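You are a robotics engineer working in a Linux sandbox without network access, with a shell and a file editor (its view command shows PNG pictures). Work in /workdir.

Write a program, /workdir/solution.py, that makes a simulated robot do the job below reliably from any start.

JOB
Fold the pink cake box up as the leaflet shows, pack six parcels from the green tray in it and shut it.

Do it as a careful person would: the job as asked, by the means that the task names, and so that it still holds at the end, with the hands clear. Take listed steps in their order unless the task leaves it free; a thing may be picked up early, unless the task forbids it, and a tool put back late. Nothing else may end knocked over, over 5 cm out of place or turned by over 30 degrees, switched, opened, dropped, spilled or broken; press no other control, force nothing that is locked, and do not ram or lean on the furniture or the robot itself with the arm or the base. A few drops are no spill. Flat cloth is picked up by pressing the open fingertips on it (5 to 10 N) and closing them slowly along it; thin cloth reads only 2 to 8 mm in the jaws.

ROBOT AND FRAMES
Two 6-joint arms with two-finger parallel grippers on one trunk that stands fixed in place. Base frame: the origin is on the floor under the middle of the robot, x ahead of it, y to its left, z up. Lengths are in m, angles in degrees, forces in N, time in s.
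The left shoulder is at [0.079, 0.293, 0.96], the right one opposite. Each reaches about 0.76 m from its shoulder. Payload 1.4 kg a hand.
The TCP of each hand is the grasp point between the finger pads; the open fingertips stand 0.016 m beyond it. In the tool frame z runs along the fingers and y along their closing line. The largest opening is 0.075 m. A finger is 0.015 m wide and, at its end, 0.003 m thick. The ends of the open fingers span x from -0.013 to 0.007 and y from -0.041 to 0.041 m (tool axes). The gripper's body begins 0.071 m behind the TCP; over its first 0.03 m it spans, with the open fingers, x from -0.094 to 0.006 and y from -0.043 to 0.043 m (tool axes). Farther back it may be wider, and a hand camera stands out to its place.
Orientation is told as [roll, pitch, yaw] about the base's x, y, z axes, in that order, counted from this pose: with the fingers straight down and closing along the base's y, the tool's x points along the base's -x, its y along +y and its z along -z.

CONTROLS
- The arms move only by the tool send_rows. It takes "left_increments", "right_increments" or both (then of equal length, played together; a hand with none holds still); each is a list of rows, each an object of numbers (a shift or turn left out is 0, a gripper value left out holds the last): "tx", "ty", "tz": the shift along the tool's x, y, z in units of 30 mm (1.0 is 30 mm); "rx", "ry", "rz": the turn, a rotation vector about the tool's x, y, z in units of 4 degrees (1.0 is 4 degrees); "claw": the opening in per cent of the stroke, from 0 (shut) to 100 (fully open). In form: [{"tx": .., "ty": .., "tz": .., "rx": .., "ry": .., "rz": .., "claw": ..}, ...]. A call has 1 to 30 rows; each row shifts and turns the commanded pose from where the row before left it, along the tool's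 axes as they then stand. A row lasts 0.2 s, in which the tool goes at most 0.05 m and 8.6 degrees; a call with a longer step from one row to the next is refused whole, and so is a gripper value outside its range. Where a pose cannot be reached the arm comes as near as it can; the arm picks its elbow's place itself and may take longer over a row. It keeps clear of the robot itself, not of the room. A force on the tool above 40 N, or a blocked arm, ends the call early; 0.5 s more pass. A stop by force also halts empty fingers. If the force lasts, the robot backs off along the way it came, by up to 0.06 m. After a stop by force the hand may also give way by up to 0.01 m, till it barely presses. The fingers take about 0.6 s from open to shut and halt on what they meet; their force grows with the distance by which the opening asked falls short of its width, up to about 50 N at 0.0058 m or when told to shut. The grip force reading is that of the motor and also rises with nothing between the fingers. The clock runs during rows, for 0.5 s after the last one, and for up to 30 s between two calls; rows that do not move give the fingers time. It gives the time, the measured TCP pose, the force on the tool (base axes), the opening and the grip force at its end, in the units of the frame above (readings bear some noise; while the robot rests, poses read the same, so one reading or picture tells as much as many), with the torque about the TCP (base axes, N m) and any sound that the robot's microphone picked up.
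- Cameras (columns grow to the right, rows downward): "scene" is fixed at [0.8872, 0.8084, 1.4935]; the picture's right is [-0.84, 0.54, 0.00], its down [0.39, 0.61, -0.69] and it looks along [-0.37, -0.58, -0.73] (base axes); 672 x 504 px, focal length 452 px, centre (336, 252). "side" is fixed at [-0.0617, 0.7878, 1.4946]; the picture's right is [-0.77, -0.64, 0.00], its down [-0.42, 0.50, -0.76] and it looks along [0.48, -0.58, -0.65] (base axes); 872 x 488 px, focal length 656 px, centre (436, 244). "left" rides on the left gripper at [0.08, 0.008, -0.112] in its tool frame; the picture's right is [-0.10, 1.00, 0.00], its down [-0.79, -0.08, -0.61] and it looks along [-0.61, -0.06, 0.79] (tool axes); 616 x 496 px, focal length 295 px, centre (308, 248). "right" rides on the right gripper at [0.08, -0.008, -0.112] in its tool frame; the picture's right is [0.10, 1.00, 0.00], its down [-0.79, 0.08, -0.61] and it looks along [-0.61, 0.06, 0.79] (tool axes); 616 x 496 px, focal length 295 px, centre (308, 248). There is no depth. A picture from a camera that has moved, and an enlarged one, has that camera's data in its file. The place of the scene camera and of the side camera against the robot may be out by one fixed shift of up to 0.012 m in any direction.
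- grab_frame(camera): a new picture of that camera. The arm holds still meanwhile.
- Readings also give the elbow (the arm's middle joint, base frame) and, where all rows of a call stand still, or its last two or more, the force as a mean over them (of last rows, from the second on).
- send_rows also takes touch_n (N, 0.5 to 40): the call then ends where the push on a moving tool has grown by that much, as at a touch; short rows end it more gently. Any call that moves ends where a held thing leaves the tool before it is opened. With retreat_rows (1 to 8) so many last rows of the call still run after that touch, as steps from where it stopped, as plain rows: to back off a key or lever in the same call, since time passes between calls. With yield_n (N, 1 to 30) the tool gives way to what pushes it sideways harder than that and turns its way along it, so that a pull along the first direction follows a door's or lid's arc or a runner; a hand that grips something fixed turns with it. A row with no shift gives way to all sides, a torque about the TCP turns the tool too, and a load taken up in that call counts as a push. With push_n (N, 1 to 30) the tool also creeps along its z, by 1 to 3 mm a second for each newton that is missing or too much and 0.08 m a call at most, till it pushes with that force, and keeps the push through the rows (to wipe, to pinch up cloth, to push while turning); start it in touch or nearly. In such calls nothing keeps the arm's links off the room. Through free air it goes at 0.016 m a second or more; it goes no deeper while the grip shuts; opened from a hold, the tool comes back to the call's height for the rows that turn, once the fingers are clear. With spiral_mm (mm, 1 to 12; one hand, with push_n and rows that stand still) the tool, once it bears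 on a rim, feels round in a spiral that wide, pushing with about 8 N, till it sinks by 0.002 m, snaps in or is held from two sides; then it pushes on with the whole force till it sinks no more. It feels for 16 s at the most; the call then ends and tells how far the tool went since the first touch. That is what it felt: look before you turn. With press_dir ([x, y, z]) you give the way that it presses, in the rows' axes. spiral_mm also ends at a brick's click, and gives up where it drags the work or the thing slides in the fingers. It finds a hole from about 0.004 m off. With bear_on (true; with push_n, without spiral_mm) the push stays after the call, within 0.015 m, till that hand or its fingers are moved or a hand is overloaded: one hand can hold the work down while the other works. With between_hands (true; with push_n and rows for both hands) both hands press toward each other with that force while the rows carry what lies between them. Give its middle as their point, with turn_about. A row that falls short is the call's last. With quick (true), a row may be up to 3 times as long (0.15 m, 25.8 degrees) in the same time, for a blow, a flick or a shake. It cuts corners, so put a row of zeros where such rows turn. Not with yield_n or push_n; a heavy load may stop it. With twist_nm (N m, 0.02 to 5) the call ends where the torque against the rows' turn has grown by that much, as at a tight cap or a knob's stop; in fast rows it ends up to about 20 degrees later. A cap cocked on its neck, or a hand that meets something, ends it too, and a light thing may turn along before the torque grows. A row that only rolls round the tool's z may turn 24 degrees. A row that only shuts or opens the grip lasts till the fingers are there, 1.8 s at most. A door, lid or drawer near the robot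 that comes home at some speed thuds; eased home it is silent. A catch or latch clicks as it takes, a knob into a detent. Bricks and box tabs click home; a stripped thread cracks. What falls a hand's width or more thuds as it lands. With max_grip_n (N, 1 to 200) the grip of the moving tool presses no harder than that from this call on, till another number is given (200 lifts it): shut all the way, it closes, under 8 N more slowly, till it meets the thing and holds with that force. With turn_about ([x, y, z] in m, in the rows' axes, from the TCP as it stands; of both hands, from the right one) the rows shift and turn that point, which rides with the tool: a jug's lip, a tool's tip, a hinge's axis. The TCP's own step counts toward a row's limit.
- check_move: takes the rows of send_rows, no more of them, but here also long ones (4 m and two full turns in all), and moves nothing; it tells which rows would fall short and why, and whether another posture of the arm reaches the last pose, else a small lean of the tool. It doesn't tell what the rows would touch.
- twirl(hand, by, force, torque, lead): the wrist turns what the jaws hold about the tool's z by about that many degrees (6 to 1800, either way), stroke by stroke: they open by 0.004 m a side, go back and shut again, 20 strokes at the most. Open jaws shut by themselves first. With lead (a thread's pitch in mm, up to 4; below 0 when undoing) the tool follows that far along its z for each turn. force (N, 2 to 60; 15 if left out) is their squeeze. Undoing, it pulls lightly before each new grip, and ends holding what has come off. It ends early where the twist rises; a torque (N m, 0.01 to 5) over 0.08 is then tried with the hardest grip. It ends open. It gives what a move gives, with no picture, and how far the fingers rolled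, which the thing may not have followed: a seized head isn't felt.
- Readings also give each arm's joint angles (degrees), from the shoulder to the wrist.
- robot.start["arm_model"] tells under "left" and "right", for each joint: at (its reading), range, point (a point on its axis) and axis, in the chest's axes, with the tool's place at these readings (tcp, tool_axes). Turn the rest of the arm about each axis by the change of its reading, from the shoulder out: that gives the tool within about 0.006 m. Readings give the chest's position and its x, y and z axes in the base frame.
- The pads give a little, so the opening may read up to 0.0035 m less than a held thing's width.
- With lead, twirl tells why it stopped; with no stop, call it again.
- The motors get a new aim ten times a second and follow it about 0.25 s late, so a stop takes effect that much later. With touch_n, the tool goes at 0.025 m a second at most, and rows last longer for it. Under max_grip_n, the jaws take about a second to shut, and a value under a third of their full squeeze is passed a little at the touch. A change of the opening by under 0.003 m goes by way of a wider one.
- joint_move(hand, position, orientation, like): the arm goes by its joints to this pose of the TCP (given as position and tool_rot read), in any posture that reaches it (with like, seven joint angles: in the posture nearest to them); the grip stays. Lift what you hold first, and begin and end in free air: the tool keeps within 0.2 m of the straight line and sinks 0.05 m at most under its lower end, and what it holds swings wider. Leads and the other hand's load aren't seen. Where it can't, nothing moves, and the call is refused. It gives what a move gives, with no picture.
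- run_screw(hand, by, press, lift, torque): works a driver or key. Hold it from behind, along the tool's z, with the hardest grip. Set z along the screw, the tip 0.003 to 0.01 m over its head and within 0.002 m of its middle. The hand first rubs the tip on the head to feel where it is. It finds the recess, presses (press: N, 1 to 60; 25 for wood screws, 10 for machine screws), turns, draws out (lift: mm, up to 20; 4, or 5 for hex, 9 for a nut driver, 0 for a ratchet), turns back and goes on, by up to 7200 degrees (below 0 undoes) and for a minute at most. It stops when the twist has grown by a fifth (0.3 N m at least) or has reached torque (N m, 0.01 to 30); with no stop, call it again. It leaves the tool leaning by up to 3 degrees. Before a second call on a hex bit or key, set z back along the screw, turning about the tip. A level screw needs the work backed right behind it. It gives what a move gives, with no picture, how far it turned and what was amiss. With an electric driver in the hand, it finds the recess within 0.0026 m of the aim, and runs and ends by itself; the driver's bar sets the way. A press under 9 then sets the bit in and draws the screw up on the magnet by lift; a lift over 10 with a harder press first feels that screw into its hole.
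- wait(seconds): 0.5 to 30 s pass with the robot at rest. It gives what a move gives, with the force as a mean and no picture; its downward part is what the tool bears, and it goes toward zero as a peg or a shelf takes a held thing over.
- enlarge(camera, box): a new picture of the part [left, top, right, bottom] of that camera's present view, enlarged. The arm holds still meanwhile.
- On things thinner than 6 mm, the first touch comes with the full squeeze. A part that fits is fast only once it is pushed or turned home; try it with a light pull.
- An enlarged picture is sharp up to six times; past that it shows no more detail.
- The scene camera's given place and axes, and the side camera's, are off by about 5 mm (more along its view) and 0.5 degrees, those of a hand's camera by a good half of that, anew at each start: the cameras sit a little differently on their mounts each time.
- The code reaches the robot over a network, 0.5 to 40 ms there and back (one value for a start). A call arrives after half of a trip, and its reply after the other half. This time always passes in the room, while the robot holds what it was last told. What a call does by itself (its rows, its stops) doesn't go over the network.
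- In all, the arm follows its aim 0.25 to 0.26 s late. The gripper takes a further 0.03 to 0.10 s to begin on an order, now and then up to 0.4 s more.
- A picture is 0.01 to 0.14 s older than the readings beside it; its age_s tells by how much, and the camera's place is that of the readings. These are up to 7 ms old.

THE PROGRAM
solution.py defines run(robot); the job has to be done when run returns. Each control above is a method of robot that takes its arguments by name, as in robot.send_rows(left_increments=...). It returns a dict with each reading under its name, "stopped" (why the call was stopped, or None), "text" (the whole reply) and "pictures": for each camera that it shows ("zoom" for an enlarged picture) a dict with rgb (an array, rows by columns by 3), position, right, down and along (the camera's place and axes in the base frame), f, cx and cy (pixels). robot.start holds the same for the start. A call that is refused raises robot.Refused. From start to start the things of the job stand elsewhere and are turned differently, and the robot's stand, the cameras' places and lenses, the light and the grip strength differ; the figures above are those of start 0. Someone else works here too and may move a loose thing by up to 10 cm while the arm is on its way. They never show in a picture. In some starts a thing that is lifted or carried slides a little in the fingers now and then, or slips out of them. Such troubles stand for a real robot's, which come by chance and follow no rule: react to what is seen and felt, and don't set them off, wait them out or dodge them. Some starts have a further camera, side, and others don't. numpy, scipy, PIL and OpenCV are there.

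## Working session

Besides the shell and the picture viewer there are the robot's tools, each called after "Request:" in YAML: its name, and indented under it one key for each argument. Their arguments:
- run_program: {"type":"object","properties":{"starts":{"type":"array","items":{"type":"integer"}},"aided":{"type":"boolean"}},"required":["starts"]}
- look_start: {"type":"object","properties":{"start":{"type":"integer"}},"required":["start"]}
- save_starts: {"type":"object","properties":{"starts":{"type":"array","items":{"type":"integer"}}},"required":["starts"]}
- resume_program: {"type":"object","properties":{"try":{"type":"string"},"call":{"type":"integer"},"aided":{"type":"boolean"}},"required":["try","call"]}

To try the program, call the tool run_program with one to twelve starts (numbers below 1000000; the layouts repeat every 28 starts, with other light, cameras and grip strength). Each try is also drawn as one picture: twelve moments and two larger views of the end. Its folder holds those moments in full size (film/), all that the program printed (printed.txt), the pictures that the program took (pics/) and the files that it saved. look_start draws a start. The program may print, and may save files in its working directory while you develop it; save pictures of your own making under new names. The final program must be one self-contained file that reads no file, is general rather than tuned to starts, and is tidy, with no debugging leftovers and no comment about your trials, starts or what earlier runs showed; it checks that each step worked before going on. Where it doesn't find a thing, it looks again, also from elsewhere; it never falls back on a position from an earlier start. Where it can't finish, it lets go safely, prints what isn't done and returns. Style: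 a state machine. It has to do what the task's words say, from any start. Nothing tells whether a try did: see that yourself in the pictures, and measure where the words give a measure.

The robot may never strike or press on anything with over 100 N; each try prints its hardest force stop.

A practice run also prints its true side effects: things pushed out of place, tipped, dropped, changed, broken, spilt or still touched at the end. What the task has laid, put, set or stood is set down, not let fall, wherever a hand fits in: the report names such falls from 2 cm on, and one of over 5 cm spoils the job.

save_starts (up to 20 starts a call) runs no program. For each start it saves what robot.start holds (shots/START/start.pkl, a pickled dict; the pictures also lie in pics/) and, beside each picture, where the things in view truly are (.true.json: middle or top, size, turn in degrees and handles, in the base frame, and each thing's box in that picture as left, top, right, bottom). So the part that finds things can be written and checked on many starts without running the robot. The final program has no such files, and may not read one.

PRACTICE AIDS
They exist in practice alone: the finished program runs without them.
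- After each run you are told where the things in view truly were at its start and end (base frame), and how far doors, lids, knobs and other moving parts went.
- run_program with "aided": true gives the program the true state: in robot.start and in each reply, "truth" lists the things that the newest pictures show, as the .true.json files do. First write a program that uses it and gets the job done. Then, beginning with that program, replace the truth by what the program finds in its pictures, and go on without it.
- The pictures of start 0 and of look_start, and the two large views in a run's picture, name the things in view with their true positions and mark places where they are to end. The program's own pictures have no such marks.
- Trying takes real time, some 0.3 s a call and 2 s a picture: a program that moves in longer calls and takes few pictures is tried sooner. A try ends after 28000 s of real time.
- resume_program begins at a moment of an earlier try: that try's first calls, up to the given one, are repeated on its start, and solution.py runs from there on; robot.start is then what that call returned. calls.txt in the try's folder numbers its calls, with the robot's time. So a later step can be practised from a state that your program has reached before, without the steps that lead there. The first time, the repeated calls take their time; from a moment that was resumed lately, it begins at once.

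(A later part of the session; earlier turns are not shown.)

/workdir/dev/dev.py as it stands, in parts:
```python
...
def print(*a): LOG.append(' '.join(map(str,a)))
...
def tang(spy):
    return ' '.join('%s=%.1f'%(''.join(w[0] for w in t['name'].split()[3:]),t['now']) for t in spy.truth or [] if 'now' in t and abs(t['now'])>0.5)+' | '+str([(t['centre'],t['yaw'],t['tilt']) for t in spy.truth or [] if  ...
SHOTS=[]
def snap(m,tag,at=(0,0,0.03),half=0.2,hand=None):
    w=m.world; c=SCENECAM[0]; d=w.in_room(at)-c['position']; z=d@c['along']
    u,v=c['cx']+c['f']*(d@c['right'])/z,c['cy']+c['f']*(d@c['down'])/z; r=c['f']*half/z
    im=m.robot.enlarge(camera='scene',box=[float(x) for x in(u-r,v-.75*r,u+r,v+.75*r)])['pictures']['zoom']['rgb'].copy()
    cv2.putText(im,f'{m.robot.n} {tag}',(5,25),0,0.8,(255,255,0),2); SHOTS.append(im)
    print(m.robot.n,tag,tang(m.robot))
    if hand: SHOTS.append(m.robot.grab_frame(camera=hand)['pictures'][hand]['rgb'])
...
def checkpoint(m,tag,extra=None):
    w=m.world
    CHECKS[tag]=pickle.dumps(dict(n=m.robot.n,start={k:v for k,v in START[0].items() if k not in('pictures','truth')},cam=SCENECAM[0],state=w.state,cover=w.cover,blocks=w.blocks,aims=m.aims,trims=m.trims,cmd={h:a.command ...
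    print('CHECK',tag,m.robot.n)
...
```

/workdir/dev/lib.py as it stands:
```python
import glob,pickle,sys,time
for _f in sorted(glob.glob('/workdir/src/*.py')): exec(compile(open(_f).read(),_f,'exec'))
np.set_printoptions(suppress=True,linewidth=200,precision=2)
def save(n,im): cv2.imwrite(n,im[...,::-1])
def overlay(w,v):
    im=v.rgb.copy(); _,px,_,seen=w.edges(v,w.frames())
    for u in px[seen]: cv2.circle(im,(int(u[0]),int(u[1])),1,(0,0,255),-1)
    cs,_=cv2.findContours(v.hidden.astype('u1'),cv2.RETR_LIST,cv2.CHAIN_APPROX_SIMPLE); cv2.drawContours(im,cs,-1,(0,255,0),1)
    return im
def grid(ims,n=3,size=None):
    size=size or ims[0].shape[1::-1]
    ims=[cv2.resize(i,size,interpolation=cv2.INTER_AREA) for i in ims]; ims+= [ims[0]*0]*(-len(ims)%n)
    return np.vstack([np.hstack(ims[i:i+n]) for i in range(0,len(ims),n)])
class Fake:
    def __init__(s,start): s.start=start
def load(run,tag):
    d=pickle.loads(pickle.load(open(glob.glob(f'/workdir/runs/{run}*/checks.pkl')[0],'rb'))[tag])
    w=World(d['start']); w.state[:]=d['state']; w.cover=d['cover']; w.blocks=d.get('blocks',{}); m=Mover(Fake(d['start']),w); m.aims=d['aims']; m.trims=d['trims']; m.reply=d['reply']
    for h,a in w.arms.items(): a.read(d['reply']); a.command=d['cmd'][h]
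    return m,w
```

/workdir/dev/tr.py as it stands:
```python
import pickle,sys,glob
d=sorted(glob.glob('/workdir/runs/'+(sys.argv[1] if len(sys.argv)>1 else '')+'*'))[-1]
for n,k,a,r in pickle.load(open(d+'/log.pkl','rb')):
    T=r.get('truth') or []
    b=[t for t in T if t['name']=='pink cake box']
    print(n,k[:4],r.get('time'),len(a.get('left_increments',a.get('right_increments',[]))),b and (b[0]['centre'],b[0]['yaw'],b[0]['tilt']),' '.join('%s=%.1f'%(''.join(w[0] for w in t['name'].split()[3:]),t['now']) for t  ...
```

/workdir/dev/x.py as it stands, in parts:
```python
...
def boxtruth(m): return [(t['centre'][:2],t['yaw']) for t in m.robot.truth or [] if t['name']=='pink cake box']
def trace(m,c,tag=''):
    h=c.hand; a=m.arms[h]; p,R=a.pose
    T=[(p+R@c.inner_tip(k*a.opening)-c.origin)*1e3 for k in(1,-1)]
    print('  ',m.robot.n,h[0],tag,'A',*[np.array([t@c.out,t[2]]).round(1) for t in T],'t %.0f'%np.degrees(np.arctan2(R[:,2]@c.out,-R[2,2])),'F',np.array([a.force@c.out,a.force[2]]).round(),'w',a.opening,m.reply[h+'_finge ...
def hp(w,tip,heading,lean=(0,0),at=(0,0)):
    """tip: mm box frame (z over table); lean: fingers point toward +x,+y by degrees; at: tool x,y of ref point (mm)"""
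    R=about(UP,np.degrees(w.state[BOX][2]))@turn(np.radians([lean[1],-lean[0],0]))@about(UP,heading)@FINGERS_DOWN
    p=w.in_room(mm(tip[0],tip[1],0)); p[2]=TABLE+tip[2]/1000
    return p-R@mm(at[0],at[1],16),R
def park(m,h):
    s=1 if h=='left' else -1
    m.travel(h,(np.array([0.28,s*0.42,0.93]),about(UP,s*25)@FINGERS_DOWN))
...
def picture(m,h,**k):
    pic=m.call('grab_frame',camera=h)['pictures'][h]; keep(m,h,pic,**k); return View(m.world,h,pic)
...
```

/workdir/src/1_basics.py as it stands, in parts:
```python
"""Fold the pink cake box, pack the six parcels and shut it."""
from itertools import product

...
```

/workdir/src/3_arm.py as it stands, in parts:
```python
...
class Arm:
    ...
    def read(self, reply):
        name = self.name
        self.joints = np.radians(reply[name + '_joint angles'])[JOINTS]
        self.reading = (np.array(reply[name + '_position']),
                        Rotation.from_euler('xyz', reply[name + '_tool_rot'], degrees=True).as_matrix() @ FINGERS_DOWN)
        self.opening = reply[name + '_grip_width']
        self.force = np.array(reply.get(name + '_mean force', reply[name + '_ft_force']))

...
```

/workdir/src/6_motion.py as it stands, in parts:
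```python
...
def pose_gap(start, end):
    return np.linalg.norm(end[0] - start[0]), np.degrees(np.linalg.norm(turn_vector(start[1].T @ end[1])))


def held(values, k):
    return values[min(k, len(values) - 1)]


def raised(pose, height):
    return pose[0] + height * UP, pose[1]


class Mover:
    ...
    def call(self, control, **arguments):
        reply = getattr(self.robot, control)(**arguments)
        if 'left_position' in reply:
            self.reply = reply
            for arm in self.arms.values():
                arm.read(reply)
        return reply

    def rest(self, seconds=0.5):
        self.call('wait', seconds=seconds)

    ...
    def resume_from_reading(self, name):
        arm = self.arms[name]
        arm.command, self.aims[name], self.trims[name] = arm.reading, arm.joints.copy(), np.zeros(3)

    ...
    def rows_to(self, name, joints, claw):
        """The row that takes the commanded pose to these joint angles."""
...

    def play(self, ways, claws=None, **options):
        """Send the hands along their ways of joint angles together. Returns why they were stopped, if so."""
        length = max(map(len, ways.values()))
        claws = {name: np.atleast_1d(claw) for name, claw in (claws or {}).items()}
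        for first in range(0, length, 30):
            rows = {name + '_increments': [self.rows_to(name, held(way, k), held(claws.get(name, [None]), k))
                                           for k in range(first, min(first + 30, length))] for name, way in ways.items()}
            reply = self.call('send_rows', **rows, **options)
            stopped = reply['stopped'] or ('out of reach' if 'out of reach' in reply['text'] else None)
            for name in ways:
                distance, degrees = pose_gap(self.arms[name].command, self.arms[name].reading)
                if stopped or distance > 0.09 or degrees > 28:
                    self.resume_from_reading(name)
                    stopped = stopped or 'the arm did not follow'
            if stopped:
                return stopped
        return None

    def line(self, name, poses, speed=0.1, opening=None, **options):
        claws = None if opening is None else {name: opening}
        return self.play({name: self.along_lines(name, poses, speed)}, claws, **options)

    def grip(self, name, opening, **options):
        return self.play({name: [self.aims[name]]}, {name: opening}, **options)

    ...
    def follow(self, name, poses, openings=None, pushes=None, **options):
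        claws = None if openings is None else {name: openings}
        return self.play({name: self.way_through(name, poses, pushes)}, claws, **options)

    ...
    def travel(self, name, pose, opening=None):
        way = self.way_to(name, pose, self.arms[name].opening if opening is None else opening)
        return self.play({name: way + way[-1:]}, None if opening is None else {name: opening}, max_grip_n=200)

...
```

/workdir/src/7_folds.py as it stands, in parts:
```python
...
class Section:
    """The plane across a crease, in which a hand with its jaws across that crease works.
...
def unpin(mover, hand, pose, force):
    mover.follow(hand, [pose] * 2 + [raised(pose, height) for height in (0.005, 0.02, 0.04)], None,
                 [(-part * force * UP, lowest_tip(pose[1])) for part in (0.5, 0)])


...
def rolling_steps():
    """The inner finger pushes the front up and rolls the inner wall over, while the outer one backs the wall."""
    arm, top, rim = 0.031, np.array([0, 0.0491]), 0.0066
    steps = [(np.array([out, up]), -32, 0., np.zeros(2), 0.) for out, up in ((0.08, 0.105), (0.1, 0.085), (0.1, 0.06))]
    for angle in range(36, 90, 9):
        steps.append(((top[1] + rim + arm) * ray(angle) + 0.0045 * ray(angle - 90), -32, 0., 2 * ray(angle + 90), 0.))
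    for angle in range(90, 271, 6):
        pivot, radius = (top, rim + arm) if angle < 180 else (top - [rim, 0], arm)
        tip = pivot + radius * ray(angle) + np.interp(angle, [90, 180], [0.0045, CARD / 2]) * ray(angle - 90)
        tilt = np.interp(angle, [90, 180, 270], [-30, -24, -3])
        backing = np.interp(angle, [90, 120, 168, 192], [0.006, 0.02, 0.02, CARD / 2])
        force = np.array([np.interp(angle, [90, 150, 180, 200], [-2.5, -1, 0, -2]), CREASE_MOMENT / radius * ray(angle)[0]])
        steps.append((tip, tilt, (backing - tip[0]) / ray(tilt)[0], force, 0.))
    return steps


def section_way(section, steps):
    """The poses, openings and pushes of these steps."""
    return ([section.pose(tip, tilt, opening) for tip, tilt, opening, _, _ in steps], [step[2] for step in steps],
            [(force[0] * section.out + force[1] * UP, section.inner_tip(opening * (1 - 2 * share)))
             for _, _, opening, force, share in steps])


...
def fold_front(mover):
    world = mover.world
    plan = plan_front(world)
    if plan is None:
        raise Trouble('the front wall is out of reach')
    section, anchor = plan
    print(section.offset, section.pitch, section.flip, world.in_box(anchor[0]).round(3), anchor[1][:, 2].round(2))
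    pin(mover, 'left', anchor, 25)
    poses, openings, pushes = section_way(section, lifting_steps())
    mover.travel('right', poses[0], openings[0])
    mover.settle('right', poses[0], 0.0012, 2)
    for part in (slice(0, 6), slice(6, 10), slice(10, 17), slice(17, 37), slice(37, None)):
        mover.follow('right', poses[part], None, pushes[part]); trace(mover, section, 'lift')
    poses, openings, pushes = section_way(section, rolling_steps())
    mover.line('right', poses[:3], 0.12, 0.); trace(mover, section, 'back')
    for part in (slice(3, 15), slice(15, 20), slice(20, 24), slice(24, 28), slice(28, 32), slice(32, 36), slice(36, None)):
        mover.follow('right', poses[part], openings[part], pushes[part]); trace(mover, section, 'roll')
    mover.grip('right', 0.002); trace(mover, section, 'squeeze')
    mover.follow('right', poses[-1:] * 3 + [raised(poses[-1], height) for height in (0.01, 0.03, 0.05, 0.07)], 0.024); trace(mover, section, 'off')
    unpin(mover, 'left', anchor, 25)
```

```bash
cd /workdir; ./p
```

```text
/workdir/runs/043_start18
196 fit 0.70 218 [395.2 154.5] 2.7 [([0.403, 0.154], 2.0)] {}
0.02 0 -1 [-0.03  0.03  0.02] [ 0.34 -0.15 -0.93]
   202 r lift A [57.5  3.4] [107.7  -2.3] t -6 F [4. 7.] w 0.0505 0.0 = 0.1 0.6 0.1 0.2
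   203 r lift A [48.8  4.4] [99.2 -1.8] t -7 F [6. 6.] w 0.0508 1.7 = 0.1 0.6 0.1 0.2
   204 r lift A [44.2 32.9] [93.8 22.2] t -12 F [ 1. -3.] w 0.0508 2.5 = 8.4 4.4 8.4 5.1
   205 r lift A [-42.3 109.7] [ 3.6 88.9] t -24 F [5. 1.] w 0.0505 1.1 = 79.6 6.5 79.6 7.5
   206 r lift A [ 44.5 118.8] [89.3 95.5] t -28 F [-0. -1.] w 0.0505 0.2 = 39.5 1.4 39.5 1.4
   207 r back A [101.   61.5] [101.   61.5] t -31 F [-0.  1.] w 0.0 39.0 = 39.5 1.4 39.5 1.4
   208 r roll A [-20.  88.] [15.4 68.3] t -29 F [5. 4.] w 0.0406 0.0 = 91.2 11.6 91.2 13.6
   209 r roll A [-36.1  72.3] [14.9 46.1] t -27 F [-1.  6.] w 0.0574 1.2 = 91.7 12.9 91.7 41.5
   210 r roll A [-42.  58.] [10.  32.9] t -26 F [3. 7.] w 0.0578 0.9 = 91.3 23.5 91.3 54.1
   211 r roll A [-41.3  44. ] [-2.6 29.3] t -21 F [1. 8.] w 0.0413 3.8 = 90.6 36.5 90.6 66.0
  STOP 212 stopped in row 4 (right hand): the held thing left the tool; the commanded pose is now the
   212 r roll A [-37.1  36.9] [-2.1 26.3] t -17 F [-1.  3.] w 0.0366 2.5 = 88.0 35.3 88.0 85.6
  STOP 213 stopped in row 4 (right hand): the held thing left the tool; the commanded pose is now the
   213 r roll A [-25.9  30.6] [-2.3 25.7] t -12 F [-4.  3.] w 0.0241 5.7 = 88.6 47.9 88.6 96.2
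   214 r roll A [-20.7  27. ] [-4.3 25.2] t -6 F [6. 9.] w 0.0165 33.1 = 88.8 61.5 88.8 97.5
   215 r squeeze A [-20.6  27. ] [-4.2 25.2] t -6 F [6. 8.] w 0.0165 32.9 = 88.7 61.7 88.7 97.3
   216 r off A [-14.   85.3] [ 9.8 84.3] t -2 F [ 0. -2.] w 0.0238 0.0 = 51.2 31.2 51.2 53.7
218 front iw=31.2 wt=53.7 lfe=85.6 fw=51.2 lbe=85.3 ls=84.1 rbe=84.3 | [([0.406, 0.15, 0.722], 3.0, 0)]
iw=31.2 rs=84.9 rfe=83.3 wt=53.7 fw=51.2 rbe=84.3 lfe=85.6 ls=84.1 | [([0.406, 0.15, 0.722], 3.0, 0)]
CHECK front 222
```

```bash
cd /workdir; python3 dev/tr.py 043 | cut -c1-170 | tail -18; python3 - <<'E'
import pickle
L=pickle.load(open('/workdir/runs/043_start18/log.pkl','rb'))
for n,k,a,r in L:
    if n==212: print(r['stopped']); print([x for x in r if x!='truth'])
E
```

```text
205 send 443.1 20 ([0.403, 0.154, 0.721], 2.0, 0) iw=6.5 lbe=85.5 wt=7.5 ls=83.5 fw=79.6 lfe=87.8 rbe=84.5 [0.363, 0.1854, 0.7378]
206 send 444.6 5 ([0.403, 0.154, 0.721], 2.0, 0) lbe=85.5 ls=83.5 iw=1.4 wt=1.4 rbe=84.5 fw=39.5 lfe=85.5 [0.363, 0.1854, 0.7377]
207 send 446.0 4 ([0.403, 0.154, 0.721], 2.0, 0) iw=1.4 lbe=85.5 ls=83.5 wt=1.4 fw=39.5 rbe=84.5 lfe=85.5 [0.363, 0.1854, 0.7377]
208 send 448.9 12 ([0.403, 0.154, 0.721], 2.0, 0) iw=11.6 wt=13.6 lbe=85.5 fw=91.2 ls=82.9 lfe=97.9 rfe=95.2 [0.3629, 0.1854, 0.7377]
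209 send 451.0 5 ([0.403, 0.154, 0.721], 2.0, 0) wt=41.5 iw=12.9 fw=91.7 lbe=85.5 lfe=102.2 ls=82.5 rfe=98.6 [0.3628, 0.1854, 0.7377]
210 send 452.8 4 ([0.404, 0.154, 0.721], 2.0, 0) wt=54.1 iw=23.5 fw=91.3 lfe=98.3 lbe=85.5 ls=82.6 rfe=98.3 [0.3628, 0.1854, 0.7377]
211 send 454.6 4 ([0.404, 0.154, 0.721], 2.0, 0) wt=66.0 iw=36.5 fw=90.6 lfe=95.7 lbe=85.5 ls=85.9 rfe=95.6 [0.3628, 0.1854, 0.7377]
212 send 456.1 4 ([0.404, 0.154, 0.721], 2.0, 0) wt=85.6 iw=35.3 fw=88.0 lfe=90.5 lbe=85.5 ls=88.6 rfe=90.3 [0.3669, 0.1839, 0.741]
213 send 457.6 4 ([0.404, 0.154, 0.721], 2.0, 0) wt=96.2 fw=88.6 iw=47.9 lfe=89.8 lbe=85.5 ls=90.1 rfe=89.5 [0.3677, 0.1836, 0.7419]
214 send 458.9 4 ([0.404, 0.154, 0.721], 2.0, 0) wt=97.5 fw=88.8 iw=61.5 lfe=89.5 lbe=85.5 ls=90.0 rfe=89.5 [0.3678, 0.1836, 0.742]
215 send 459.6 1 ([0.404, 0.154, 0.721], 2.0, 0) wt=97.3 fw=88.7 iw=61.7 lfe=89.5 lbe=85.5 ls=90.0 rfe=89.5 [0.3678, 0.1836, 0.742]
216 send 462.1 7 ([0.406, 0.15, 0.722], 3.0, 0) iw=31.2 lbe=85.3 wt=53.7 ls=84.1 lfe=85.6 fw=51.2 rbe=84.3 [0.369, 0.1823, 0.7428]
217 send 463.6 5 ([0.406, 0.15, 0.722], 3.0, 0) iw=31.2 wt=53.7 lfe=85.6 fw=51.2 lbe=85.3 ls=84.1 rbe=84.3 [0.3973, 0.1703, 0.802]
218 enla None 0 ([0.406, 0.15, 0.722], 3.0, 0) iw=31.2 wt=53.7 lfe=85.6 fw=51.2 lbe=85.3 ls=84.1 rbe=84.3 None
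219 send 468.3 20 ([0.406, 0.15, 0.722], 3.0, 0) lbe=85.3 ls=84.1 rbe=84.3 rs=84.9 iw=31.2 lfe=85.6 fw=51.2 [0.3941, 0.1703, 0.8013]
220 send 472.7 19 ([0.406, 0.15, 0.722], 3.0, 0) iw=31.2 rs=84.9 rfe=83.3 wt=53.7 fw=51.2 rbe=84.3 lfe=85.6 ls=84.1 [0.4195, 0.1377, 0.851]
221 wait 473.7 0 ([0.406, 0.15, 0.722], 3.0, 0) iw=31.2 rs=84.9 rfe=83.3 wt=53.7 fw=51.2 rbe=84.3 lfe=85.6 ls=84.1 [0.4194, 0.1377, 0.851]
222 grab None 0 ([0.406, 0.15, 0.722], 3.0, 0) iw=31.2 rs=84.9 rfe=83.3 wt=53.7 fw=51.2 rbe=84.3 lfe=85.6 ls=84.1 None
stopped in row 4 (right hand): the held thing left the tool; the commanded pose is now the measured one
['stopped', 'text', 'time', 'left_position', 'left_tool_rot', 'left_ft_force', 'left_moment', 'left_grip_width', 'left_finger_force', 'left_joint angles', 'left_elbow', 'right_position', 'right_tool_rot', 'right_ft_force', 'right_moment', 'right_grip_width', 'right_finger_force', 'right_joint angles', 'right_elbow', "right joints allow a turn about the tool's z of", 'chest position', 'chest axes', 'stopped in row 4 (right hand)']
```

View /workdir/pics/shots0.png

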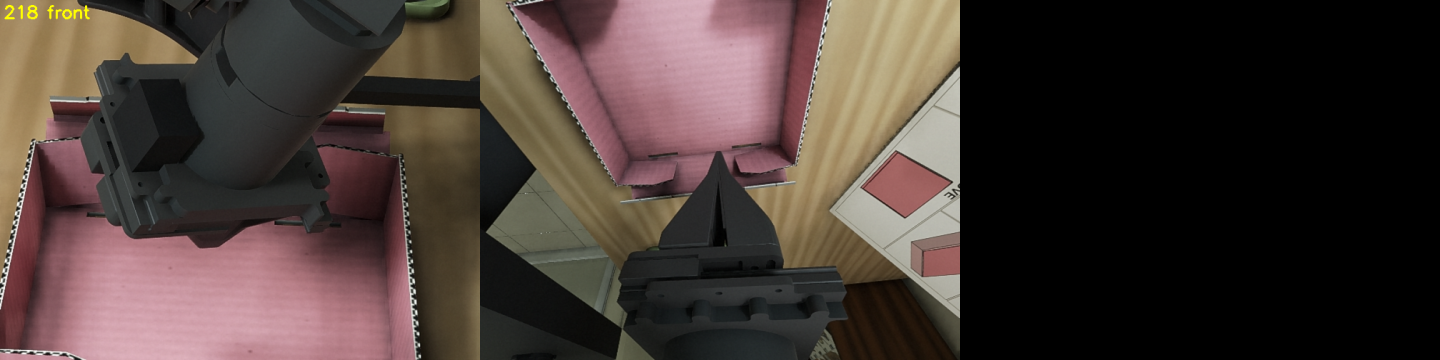

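```bash
cd /workdir
python3 - <<'E'
p='src/6_motion.py'; s=open(p).read()
a=s.index("    def play("); b=s.index("    def line(")
s=s[:a]+'''    def play(self, ways, claws=None, carrying=False, **options):
        """Send the hands along their ways of joint angles together. Returns why they were stopped, if so.

        Card that gives way between the jaws is reported as a lost load; unless a load is carried, the rows go on.
        """
        length, done = max(map(len, ways.values())), 0
        claws = {name: np.atleast_1d(claw) for name, claw in (claws or {}).items()}
        while done < length:
            rows = {name + '_increments': [self.rows_to(name, held(way, k), held(claws.get(name, [None]), k))
                                           for k in range(done, min(done + 30, length))] for name, way in ways.items()}
            reply = self.call('send_rows', **rows, **options)
            if reply['stopped']:
                ways = {**{name: [aim] for name, aim in self.aims.items()}, **ways}
                for name in self.arms:
                    self.resume_from_reading(name)
                row = re.search(r'row (\\d+)', reply['stopped'])
                if carrying or not row or 'left the tool' not in reply['stopped']:
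                    return reply['stopped']
                done += max(int(row[1]) - 1, 1)
                continue
            for name in ways:
                distance, degrees = pose_gap(self.arms[name].command, self.arms[name].reading)
                if 'out of reach' in reply['text'] or distance > 0.09 or degrees > 28:
                    self.resume_from_reading(name)
                    return 'the arm did not follow'
            done += 30
        return None

'''+s[b:]
open(p,'w').write(s)
p='src/1_basics.py'; s=open(p).read()
s=s.replace("from itertools import product","import re\nfrom itertools import product")
open(p,'w').write(s)
p='src/7_folds.py'; s=open(p).read()
s=s.replace("(top - [rim, 0], arm)","(top - [rim, 0], np.interp(angle, [190, 230], [arm, 0.042]))")
s=s.replace("slice(28, 32), slice(32, 36), slice(36, None))","slice(28, 31), slice(31, 34))")
s=s.replace("""    mover.grip('right', 0.002); trace(mover, section, 'squeeze')
""","""    checkpoint(mover, 'mid', (section.offset, section.pitch, section.flip, anchor))
    finish_front(mover, section, anchor)


def finish_front(mover, section, anchor):
    poses, openings, pushes = section_way(section, rolling_steps())
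    for part in (slice(34, 36), slice(36, 38), slice(38, None)):
        mover.follow('right', poses[part], openings[part], pushes[part]); trace(mover, section, 'roll')
    mover.grip('right', 0.002); trace(mover, section, 'squeeze')
    for h in (0.003, 0.006):
        mover.follow('right', [raised(poses[-1], h)] * 2); trace(mover, section, 'up')
""")
open(p,'w').write(s)
E
./b e14 037_start18 ears
```

```text
resume call 193
```

Request:
resume_program:
  try: "037_start18"
  call: 193
  aided: true

```text
start 18: the program ran to its end; ended at 478 s after 35 calls; force stops 0; side effects: none; picture: runs/044_start18/film.png
truly, at the start (base frame, m): pink cake box middle [0.433, 0.112, 0.721], turned 5.0 degrees; parcel middle [0.474, -0.32, 0.733], turned 89.0 degrees; pink cake box inside top [0.433, 0.114, 0.723], turned 5.0 degrees; parcel middle [0.481, -0.227, 0.733], turned 82.0 degrees; parcel middle [0.396, -0.315, 0.733], turned 84.0 degrees; parcel middle [0.403, -0.221, 0.733], turned 91.0 degrees; parcel middle [0.318, -0.309, 0.733], turned 88.0 degrees; parcel middle [0.325, -0.215, 0.733], turned 83.0 degrees; pink cake box left front ear middle [0.324, -0.01, 0.721], turned to -0.0 degrees (shut 90.0, open 0.0); pink cake box left side middle [0.315, 0.102, 0.721], turned to 0.0 degrees (shut 90.0, open 0.0); pink cake box front wall middle [0.443, 0.001, 0.721], turned to -0.0 degrees (shut 90.0, open 0.0); pink cake box wall top middle [0.445, -0.026, 0.721], turned to -0.0 degrees (shut 90.0, open 0.0); pink cake box inner wall middle [0.448, -0.054, 0.721], turned to -0.0 degrees (shut 90.0, open 0.0); pink cake box left back ear middle [0.305, 0.212, 0.721], turned to 0.0 degrees (shut 90.0, open 0.0); green tray middle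 [0.399, -0.268, 0.726], turned 86.0 degrees; pink cake box back wall middle [0.424, 0.223, 0.721], turned to -0.0 degrees (shut 90.0, open 0.0)
truly, at the end (base frame, m): pink cake box middle [0.404, 0.154, 0.721], turned 2.0 degrees; parcel middle [0.474, -0.32, 0.733], turned 89.0 degrees; pink cake box inside top [0.404, 0.155, 0.723], turned 2.0 degrees; parcel middle [0.481, -0.227, 0.733], turned 82.0 degrees; parcel middle [0.396, -0.315, 0.733], turned 84.0 degrees; parcel middle [0.403, -0.221, 0.733], turned 91.0 degrees; parcel middle [0.318, -0.309, 0.733], turned 88.0 degrees; parcel middle [0.325, -0.215, 0.733], turned 83.0 degrees; pink cake box inner wall middle [0.407, 0.058, 0.781], turned to 39.6 degrees (shut 90.0, open 0.0); pink cake box left side middle [0.307, 0.15, 0.746], turned to 84.1 degrees (shut 90.0, open 0.0); pink cake box left front ear middle [0.339, 0.066, 0.749], turned to 85.5 degrees (shut 90.0, open 0.0); pink cake box right side middle [0.5, 0.158, 0.746], turned to 84.8 degrees (shut 90.0, open 0.0); pink cake box front wall middle [0.408, 0.052, 0.741], turned to 51.3 degrees (shut 90.0, open 0.0); pink cake box left back ear middle [0.331, 0.236, 0.749], turned to 85.5 degrees (shut 90.0, open 0.0); pink cake box wall top middle [0.408, 0.037, 0.763], turned to 52.4 degrees (shut 90.0, open 0.0); pink cake box right front ear middle [0.475, 0.07, 0.749], turned to 83.2 degrees (shut 90.0, open 0.0)
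truly, parts that move: pink cake box left front ear turns from 90 (shut) to 0 (open) degrees: -0 at the start, -0 to 104 on the way, 85.5 at the end; pink cake box left side turns from 90 (shut) to 0 (open) degrees: 0 at the start, 0 to 89.7 on the way, 84.1 at the end; pink cake box front wall turns from 90 (shut) to 0 (open) degrees: -0 at the start, -1 to 91.9 on the way, 51.3 at the end; pink cake box wall top turns from 90 (shut) to 0 (open) degrees: -0 at the start, -0 to 94.1 on the way, 52.4 at the end; pink cake box inner wall turns from 90 (shut) to 0 (open) degrees: -0 at the start, -0 to 76.5 on the way, 39.6 at the end; pink cake box left back ear turns from 90 (shut) to 0 (open) degrees: 0 at the start, 0 to 85.6 on the way, 85.5 at the end; pink cake box back wall turns from 90 (shut) to 0 (open) degrees: -0 at the start, -0 to 0.3 on the way, 0.3 at the end; pink cake box right front ear turns from 90 (shut) to 0 (open) degrees: 80.7 at the start, 80.7 to 101 on the way, 83.2 at the end
```

```bash
cd /workdir; ./p
```

```text
/workdir/runs/044_start18
196 fit 0.70 218 [395.2 154.5] 2.7 [([0.403, 0.154], 2.0)] {}
0.02 0 -1 [-0.03  0.03  0.02] [ 0.34 -0.15 -0.93]
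   202 r lift A [57.   3.5] [107.1  -2.2] t -7 F [5. 9.] w 0.0505 0.1 = 0.1 0.6 0.1 0.2
   203 r lift A [52.9  3.4] [103.4  -2.1] t -6 F [9. 8.] w 0.0508 2.2 = 0.1 0.6 0.1 0.2
   204 r lift A [44.3 32.4] [94.  21.8] t -12 F [ 1. -2.] w 0.0508 2.1 = 8.2 4.2 8.2 4.9
   205 r lift A [-43.1 109.2] [ 2.8 88.2] t -24 F [3. 2.] w 0.0505 0.3 = 80.1 6.4 80.1 7.3
   206 r lift A [ 44.1 118.8] [88.9 95.5] t -28 F [-1. -2.] w 0.0505 0.2 = 39.8 1.4 39.8 1.4
   207 r back A [100.6  60.6] [100.6  60.6] t -31 F [1. 1.] w 0.0 39.5 = 39.8 1.4 39.8 1.4
   208 r roll A [-20.7  87.9] [14.7 68. ] t -29 F [4. 5.] w 0.0406 0.0 = 91.2 12.1 91.2 14.1
   209 r roll A [-37.1  71.8] [14.  45.7] t -27 F [2. 6.] w 0.0574 1.4 = 91.9 12.7 91.9 42.1
   210 r roll A [-42.7  58.5] [ 9.1 32.9] t -26 F [3. 8.] w 0.0578 1.0 = 91.4 20.3 91.4 56.1
   211 r roll A [-41.9  44.8] [-2.6 29.6] t -21 F [ 6. 10.] w 0.0422 0.1 = 91.0 40.0 91.0 60.8
   212 r roll A [-43.7  29.5] [-3.5 17.7] t -16 F [1. 5.] w 0.0419 3.3 = 90.1 52.0 90.1 73.2
  STOP 213 stopped in row 3 (right hand): the held thing left the tool; the commanded pose is now the
   214 r roll A [-37.   18.6] [-3.5 11.1] t -13 F [2. 4.] w 0.0343 3.2 = 87.5 56.5 87.5 86.5
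CHECK mid 214
  STOP 215 stopped in row 2 (right hand): the held thing left the tool; the commanded pose is now the
   216 r roll A [-29.9  15. ] [-3.9 10.4] t -10 F [5. 4.] w 0.0264 2.2 = 88.5 61.5 88.5 92.9
   217 r roll A [-25.5  13.7] [-4.2 10.7] t -8 F [5. 4.] w 0.0215 24.8 = 88.8 66.1 88.8 94.1
   218 r roll A [-24.9  13.7] [-4.2 11.3] t -7 F [6. 3.] w 0.0208 49.1 = 88.8 67.9 88.8 92.9
   219 r squeeze A [-24.6  13.8] [-4.3 11.4] t -7 F [6. 4.] w 0.0205 47.7 = 88.8 69.0 88.8 92.1
   220 r up A [-22.8  13.7] [-3.1 11.7] t -6 F [6. 1.] w 0.0198 43.9 = 88.7 73.0 88.7 89.4
   221 r up A [-22.2  14.7] [-3.2 12.8] t -6 F [ 4. -1.] w 0.0191 40.3 = 88.7 76.5 88.7 87.1
   222 r off A [-18.   73.1] [ 6.1 71.6] t -3 F [-1. -1.] w 0.0241 0.0 = 55.5 40.6 55.5 54.9
224 front iw=40.6 wt=54.9 lbe=85.5 fw=53.0 lfe=85.5 ls=84.1 rfe=83.6 | [([0.404, 0.154, 0.721], 2.0, 0)]
iw=39.6 ls=84.1 lfe=85.5 rs=84.8 fw=51.3 lbe=85.5 wt=52.4 rfe=83.2 | [([0.404, 0.154, 0.721], 2.0, 0)]
CHECK front 228
```

```bash
cd /workdir
cat > dev/e15.py <<'E'
def experiment(m,extra):
    w=m.world; off,pitch,flip,anchor=extra
    c=Section(w,'front','right',off,pitch,flip)
    def go(tag,steps,claw=None,**o):
        P,O,F=section_way(c,[(np.array(t)/1e3,ti,op/1e3,np.array(f,float),0.5) for t,ti,op,f in steps])
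        m.follow('right',P,O if claw is None else claw,F,**o); trace(m,c,tag); print('      L',m.arms['left'].force,boxtruth(m))
    go('upright',[((-33,14),-8,35,(-1,-1)),((-31,12),-2,32,(-1,0)),((-29,11),3,30,(-1,0))])
    go('sq',[((-19,11),3,22,(-1,6)),((-14,11),2,16,(-1,12)),((-10,11),1,12,(-1,12)),((-8,11),-1,9.6,(-1,12)),((-8,11),-2,9.6,(-1,12))],[0.])
    go('down',[((-8,11),0,9.6,(-1,0)),((-8,11),2,9.6,(-1,-8))])
    go('ease',[((-8,11),2,9.6,(-1,-8))]*6,[0.],max_grip_n=6)
    go('open',[((-12,11),0,18,(0,0))]*3,max_grip_n=200)
    go('up',[((-12,z),0,18,(0,0)) for z in (20,40,60,80)])
    unpin(m,'left',anchor,25)
    park(m,'right'); m.travel('left',hp(w,(0,0,90),-90),0.); m.rest(); SHOTS.append(picture(m,'left').rgb); print(tang(m.robot))
    checkpoint(m,'front'); snap(m,'front')
E
./b e15 044_start18 mid
```

```text
resume call 214
```

Request:
resume_program:
  try: "044_start18"
  call: 214
  aided: true

```text
start 18: the program ran to its end; ended at 458 s after 0 calls; force stops 0; side effects: cake box is still touched; cake box front is still touched; cake box inner is still touched; picture: runs/045_start18/film.png
truly, at the start (base frame, m): pink cake box middle [0.433, 0.112, 0.721], turned 5.0 degrees; parcel middle [0.474, -0.32, 0.733], turned 89.0 degrees; pink cake box inside top [0.433, 0.114, 0.723], turned 5.0 degrees; parcel middle [0.481, -0.227, 0.733], turned 82.0 degrees; parcel middle [0.396, -0.315, 0.733], turned 84.0 degrees; parcel middle [0.403, -0.221, 0.733], turned 91.0 degrees; parcel middle [0.318, -0.309, 0.733], turned 88.0 degrees; parcel middle [0.325, -0.215, 0.733], turned 83.0 degrees; pink cake box left front ear middle [0.324, -0.01, 0.721], turned to -0.0 degrees (shut 90.0, open 0.0); pink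 cake box left side middle [0.315, 0.102, 0.721], turned to 0.0 degrees (shut 90.0, open 0.0); pink cake box front wall middle [0.443, 0.001, 0.721], turned to -0.0 degrees (shut 90.0, open 0.0); pink cake box wall top middle [0.445, -0.026, 0.721], turned to -0.0 degrees (shut 90.0, open 0.0); pink cake box inner wall middle [0.448, -0.054, 0.721], turned to -0.0 degrees (shut 90.0, open 0.0); pink cake box left back ear middle [0.305, 0.212, 0.721], turned to 0.0 degrees (shut 90.0, open 0.0); green tray middle [0.399, -0.268, 0.726], turned 86.0 degrees; pink cake box back wall middle [0.424, 0.223, 0.721], turned to -0.0 degrees (shut 90.0, open 0.0)
truly, at the end (base frame, m): pink cake box middle [0.404, 0.154, 0.721], turned 2.0 degrees; parcel middle [0.474, -0.32, 0.733], turned 89.0 degrees; pink cake box inside top [0.404, 0.156, 0.723], turned 2.0 degrees; parcel middle [0.481, -0.227, 0.733], turned 82.0 degrees; parcel middle [0.396, -0.315, 0.733], turned 84.0 degrees; parcel middle [0.403, -0.221, 0.733], turned 91.0 degrees; parcel middle [0.318, -0.309, 0.733], turned 88.0 degrees; parcel middle [0.325, -0.215, 0.733], turned 83.0 degrees; pink cake box inner wall middle [0.406, 0.087, 0.753], turned to 56.5 degrees (shut 90.0, open 0.0); pink cake box front wall middle [0.407, 0.066, 0.746], turned to 87.5 degrees (shut 90.0, open 0.0); pink cake box wall top middle [0.407, 0.069, 0.771], turned to 86.5 degrees (shut 90.0, open 0.0); pink cake box left front ear middle [0.341, 0.068, 0.746], turned to 89.4 degrees (shut 90.0, open 0.0); pink cake box left back ear middle [0.333, 0.237, 0.746], turned to 85.5 degrees (shut 90.0, open 0.0); pink cake box left side middle [0.309, 0.15, 0.746], turned to 89.2 degrees (shut 90.0, open 0.0); pink cake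 box back wall middle [0.399, 0.265, 0.721], turned to 0.2 degrees (shut 90.0, open 0.0); pink cake box right front ear middle [0.472, 0.073, 0.746], turned to 89.4 degrees (shut 90.0, open 0.0)
truly, parts that move: pink cake box left front ear turns from 90 (shut) to 0 (open) degrees: -0 at the start, -0 to 104 on the way, 89.4 at the end; pink cake box left side turns from 90 (shut) to 0 (open) degrees: 0 at the start, 0 to 89.2 on the way, 89.2 at the end; pink cake box front wall turns from 90 (shut) to 0 (open) degrees: -0 at the start, -1 to 91.9 on the way, 87.5 at the end; pink cake box wall top turns from 90 (shut) to 0 (open) degrees: -0 at the start, -0 to 86.5 on the way, 86.5 at the end; pink cake box inner wall turns from 90 (shut) to 0 (open) degrees: -0 at the start, -0 to 56.5 on the way, 56.5 at the end; pink cake box left back ear turns from 90 (shut) to 0 (open) degrees: 0 at the start, 0 to 85.6 on the way, 85.5 at the end; pink cake box back wall turns from 90 (shut) to 0 (open) degrees: -0 at the start, -0 to 0.2 on the way, 0.2 at the end; pink cake box right front ear turns from 90 (shut) to 0 (open) degrees: 80.7 at the start, 80.7 to 101 on the way, 89.4 at the end
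```

```bash
cd /workdir; ./p
```

```text
/workdir/runs/045_start18
    m.follow('right',P,O if claw is None else claw,F,**o); trace(m,c,tag); print('      L',m.arms['left'].force,boxtruth(m))
  File "solution.py", line 846, in follow
    return self.play({name: self.way_through(name, poses, pushes)}, claws, **options)
  File "solution.py", line 840, in way_through
    raise Trouble(f'the {name} hand cannot reach {np.round(pose[0], 3)}')
<run_path>.Trouble: the right hand cannot reach [0.38 0.08 0.75]
```

```bash
cd /workdir; cat /tmp/t4.py | head -30; python3 - <<'E'
import json,glob,numpy as np
for s in range(28):
    T={}
    for f in glob.glob(f'shots/{s}/pics/*.true.json'):
        t=json.load(open(f)); t=t if isinstance(t,list) else t.get('things',t)
        for x in t:
            if 'centre' in x: T[x['name']+(str(x['centre']) if x['name']=='parcel' else '')]=x
    b=T.get('pink cake box'); tr=T.get('green tray'); P=np.array([v['centre'] for k,v in T.items() if k.startswith('parcel')])
    oth=[(k,v['centre'],v.get('size'),v.get('yaw')) for k,v in T.items() if not k.startswith(('parcel','pink','green'))]
    print(s,b['centre'][:2],b['yaw'],'| tray',tr and (tr['centre'][:2],tr['yaw']),len(P),P.mean(0)[:2].round(3),oth)
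E
```

```text
exec(open('/workdir/dev/lib.py').read())
import json
ims=[]
for s in range(28):
    st=pickle.load(open(f'shots/{s}/start.pkl','rb')); w=World(st); v=View(w,'scene',st['pictures']['scene'])
    x,y=np.meshgrid(np.arange(0.0,1.0,.004),np.arange(-.65,.85,.004),indexing='ij'); g=np.stack([x,y,x*0+TABLE],-1)
    im=np.ascontiguousarray(sample(v.rgb,v.project(g))[::-1,::-1])
    for xx in np.arange(.1,1,.1): cv2.line(im,(0,int((1-xx)/.004)),(8,int((1-xx)/.004)),(255,255,0),1)
    for yy in(.293,-.293): cv2.circle(im,(int((.85-yy)/.004),int((1-.079)/.004)),3,(255,0,0),-1)
    cv2.putText(im,str(s),(10,20),0,.6,(255,255,0),2); ims.append(im)
    T={}
    for f in glob.glob(f'shots/{s}/pics/*.true.json'):
        d=json.load(open(f)); d=d if isinstance(d,list) else d.get('things',d)
        for t in d:
            if t['name'] in('pink cake box','green tray','box leaflet'): T[t['name'][-4:]]=(t['centre'][:2],t.get('yaw'))
    print(s,T.get(' box'),T.get('tray'),T.get('flet'))
save('pics/a.png',grid(ims,5))
0 [0.498, 0.286] -14.0 | tray None 6 [ 0.456 -0.143] []
1 [0.459, 0.176] -11.0 | tray ([0.442, -0.198], -147.0) 6 [ 0.442 -0.198] []
2 [0.454, 0.184] -11.0 | tray ([0.42, -0.148], -108.0) 6 [ 0.42  -0.148] []
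3 [0.398, 0.195] 12.0 | tray ([0.412, -0.172], 109.0) 6 [ 0.412 -0.173] []
4 [0.453, 0.014] -5.0 | tray None 6 [ 0.463 -0.299] []
5 [0.504, 0.245] 14.0 | tray ([0.519, -0.115], -16.0) 6 [ 0.519 -0.115] []
6 [0.482, 0.17] -11.0 | tray ([0.363, -0.282], -20.0) 6 [ 0.363 -0.282] []
7 [0.383, 0.287] 20.0 | tray None 6 [ 0.446 -0.054] []
8 [0.491, 0.158] 8.0 | tray None 6 [ 0.556 -0.243] []
9 [0.481, 0.121] 20.0 | tray None 6 [ 0.542 -0.286] []
10 [0.439, 0.249] 8.0 | tray None 6 [ 0.499 -0.169] []
11 [0.465, 0.177] 7.0 | tray ([0.442, -0.221], 179.0) 6 [ 0.442 -0.221] []
12 [0.479, 0.197] 22.0 | tray ([0.48, -0.211], -47.0) 6 [ 0.48  -0.211] []
13 [0.495, 0.188] 33.0 | tray None 6 [ 0.571 -0.188] []
14 [0.518, 0.198] 15.0 | tray None 6 [ 0.454 -0.165] []
15 [0.492, 0.197] 3.0 | tray ([0.415, -0.198], 119.0) 6 [ 0.415 -0.198] []
16 [0.401, 0.187] -23.0 | tray ([0.464, -0.208], -139.0) 6 [ 0.464 -0.208] []
17 [0.433, 0.171] 10.0 | tray ([0.477, -0.205], 56.0) 6 [ 0.477 -0.205] []
18 [0.433, 0.112] 5.0 | tray ([0.399, -0.268], 86.0) 6 [ 0.4   -0.268] []
19 [0.469, 0.139] -3.0 | tray ([0.52, -0.257], 39.0) 6 [ 0.52  -0.257] []
20 [0.45, 0.181] 6.0 | tray ([0.449, -0.196], -129.0) 6 [ 0.45  -0.196] []
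21 [0.451, 0.208] -28.0 | tray None 6 [ 0.466 -0.154] []
22 [0.524, 0.177] -20.0 | tray None 6 [ 0.493 -0.2  ] []
23 [0.549, 0.25] 37.0 | tray ([0.622, -0.097], -87.0) 6 [ 0.622 -0.097] []
24 [0.459, 0.185] -6.0 | tray ([0.493, -0.247], 35.0) 6 [ 0.493 -0.247] []
25 [0.396, 0.288] 9.0 | tray None 6 [ 0.331 -0.074] []
26 [0.505, 0.315] -27.0 | tray None 6 [ 0.468 -0.081] []
27 [0.436, 0.223] 6.0 | tray ([0.471, -0.169], -158.0) 6 [ 0.471 -0.169] []
```

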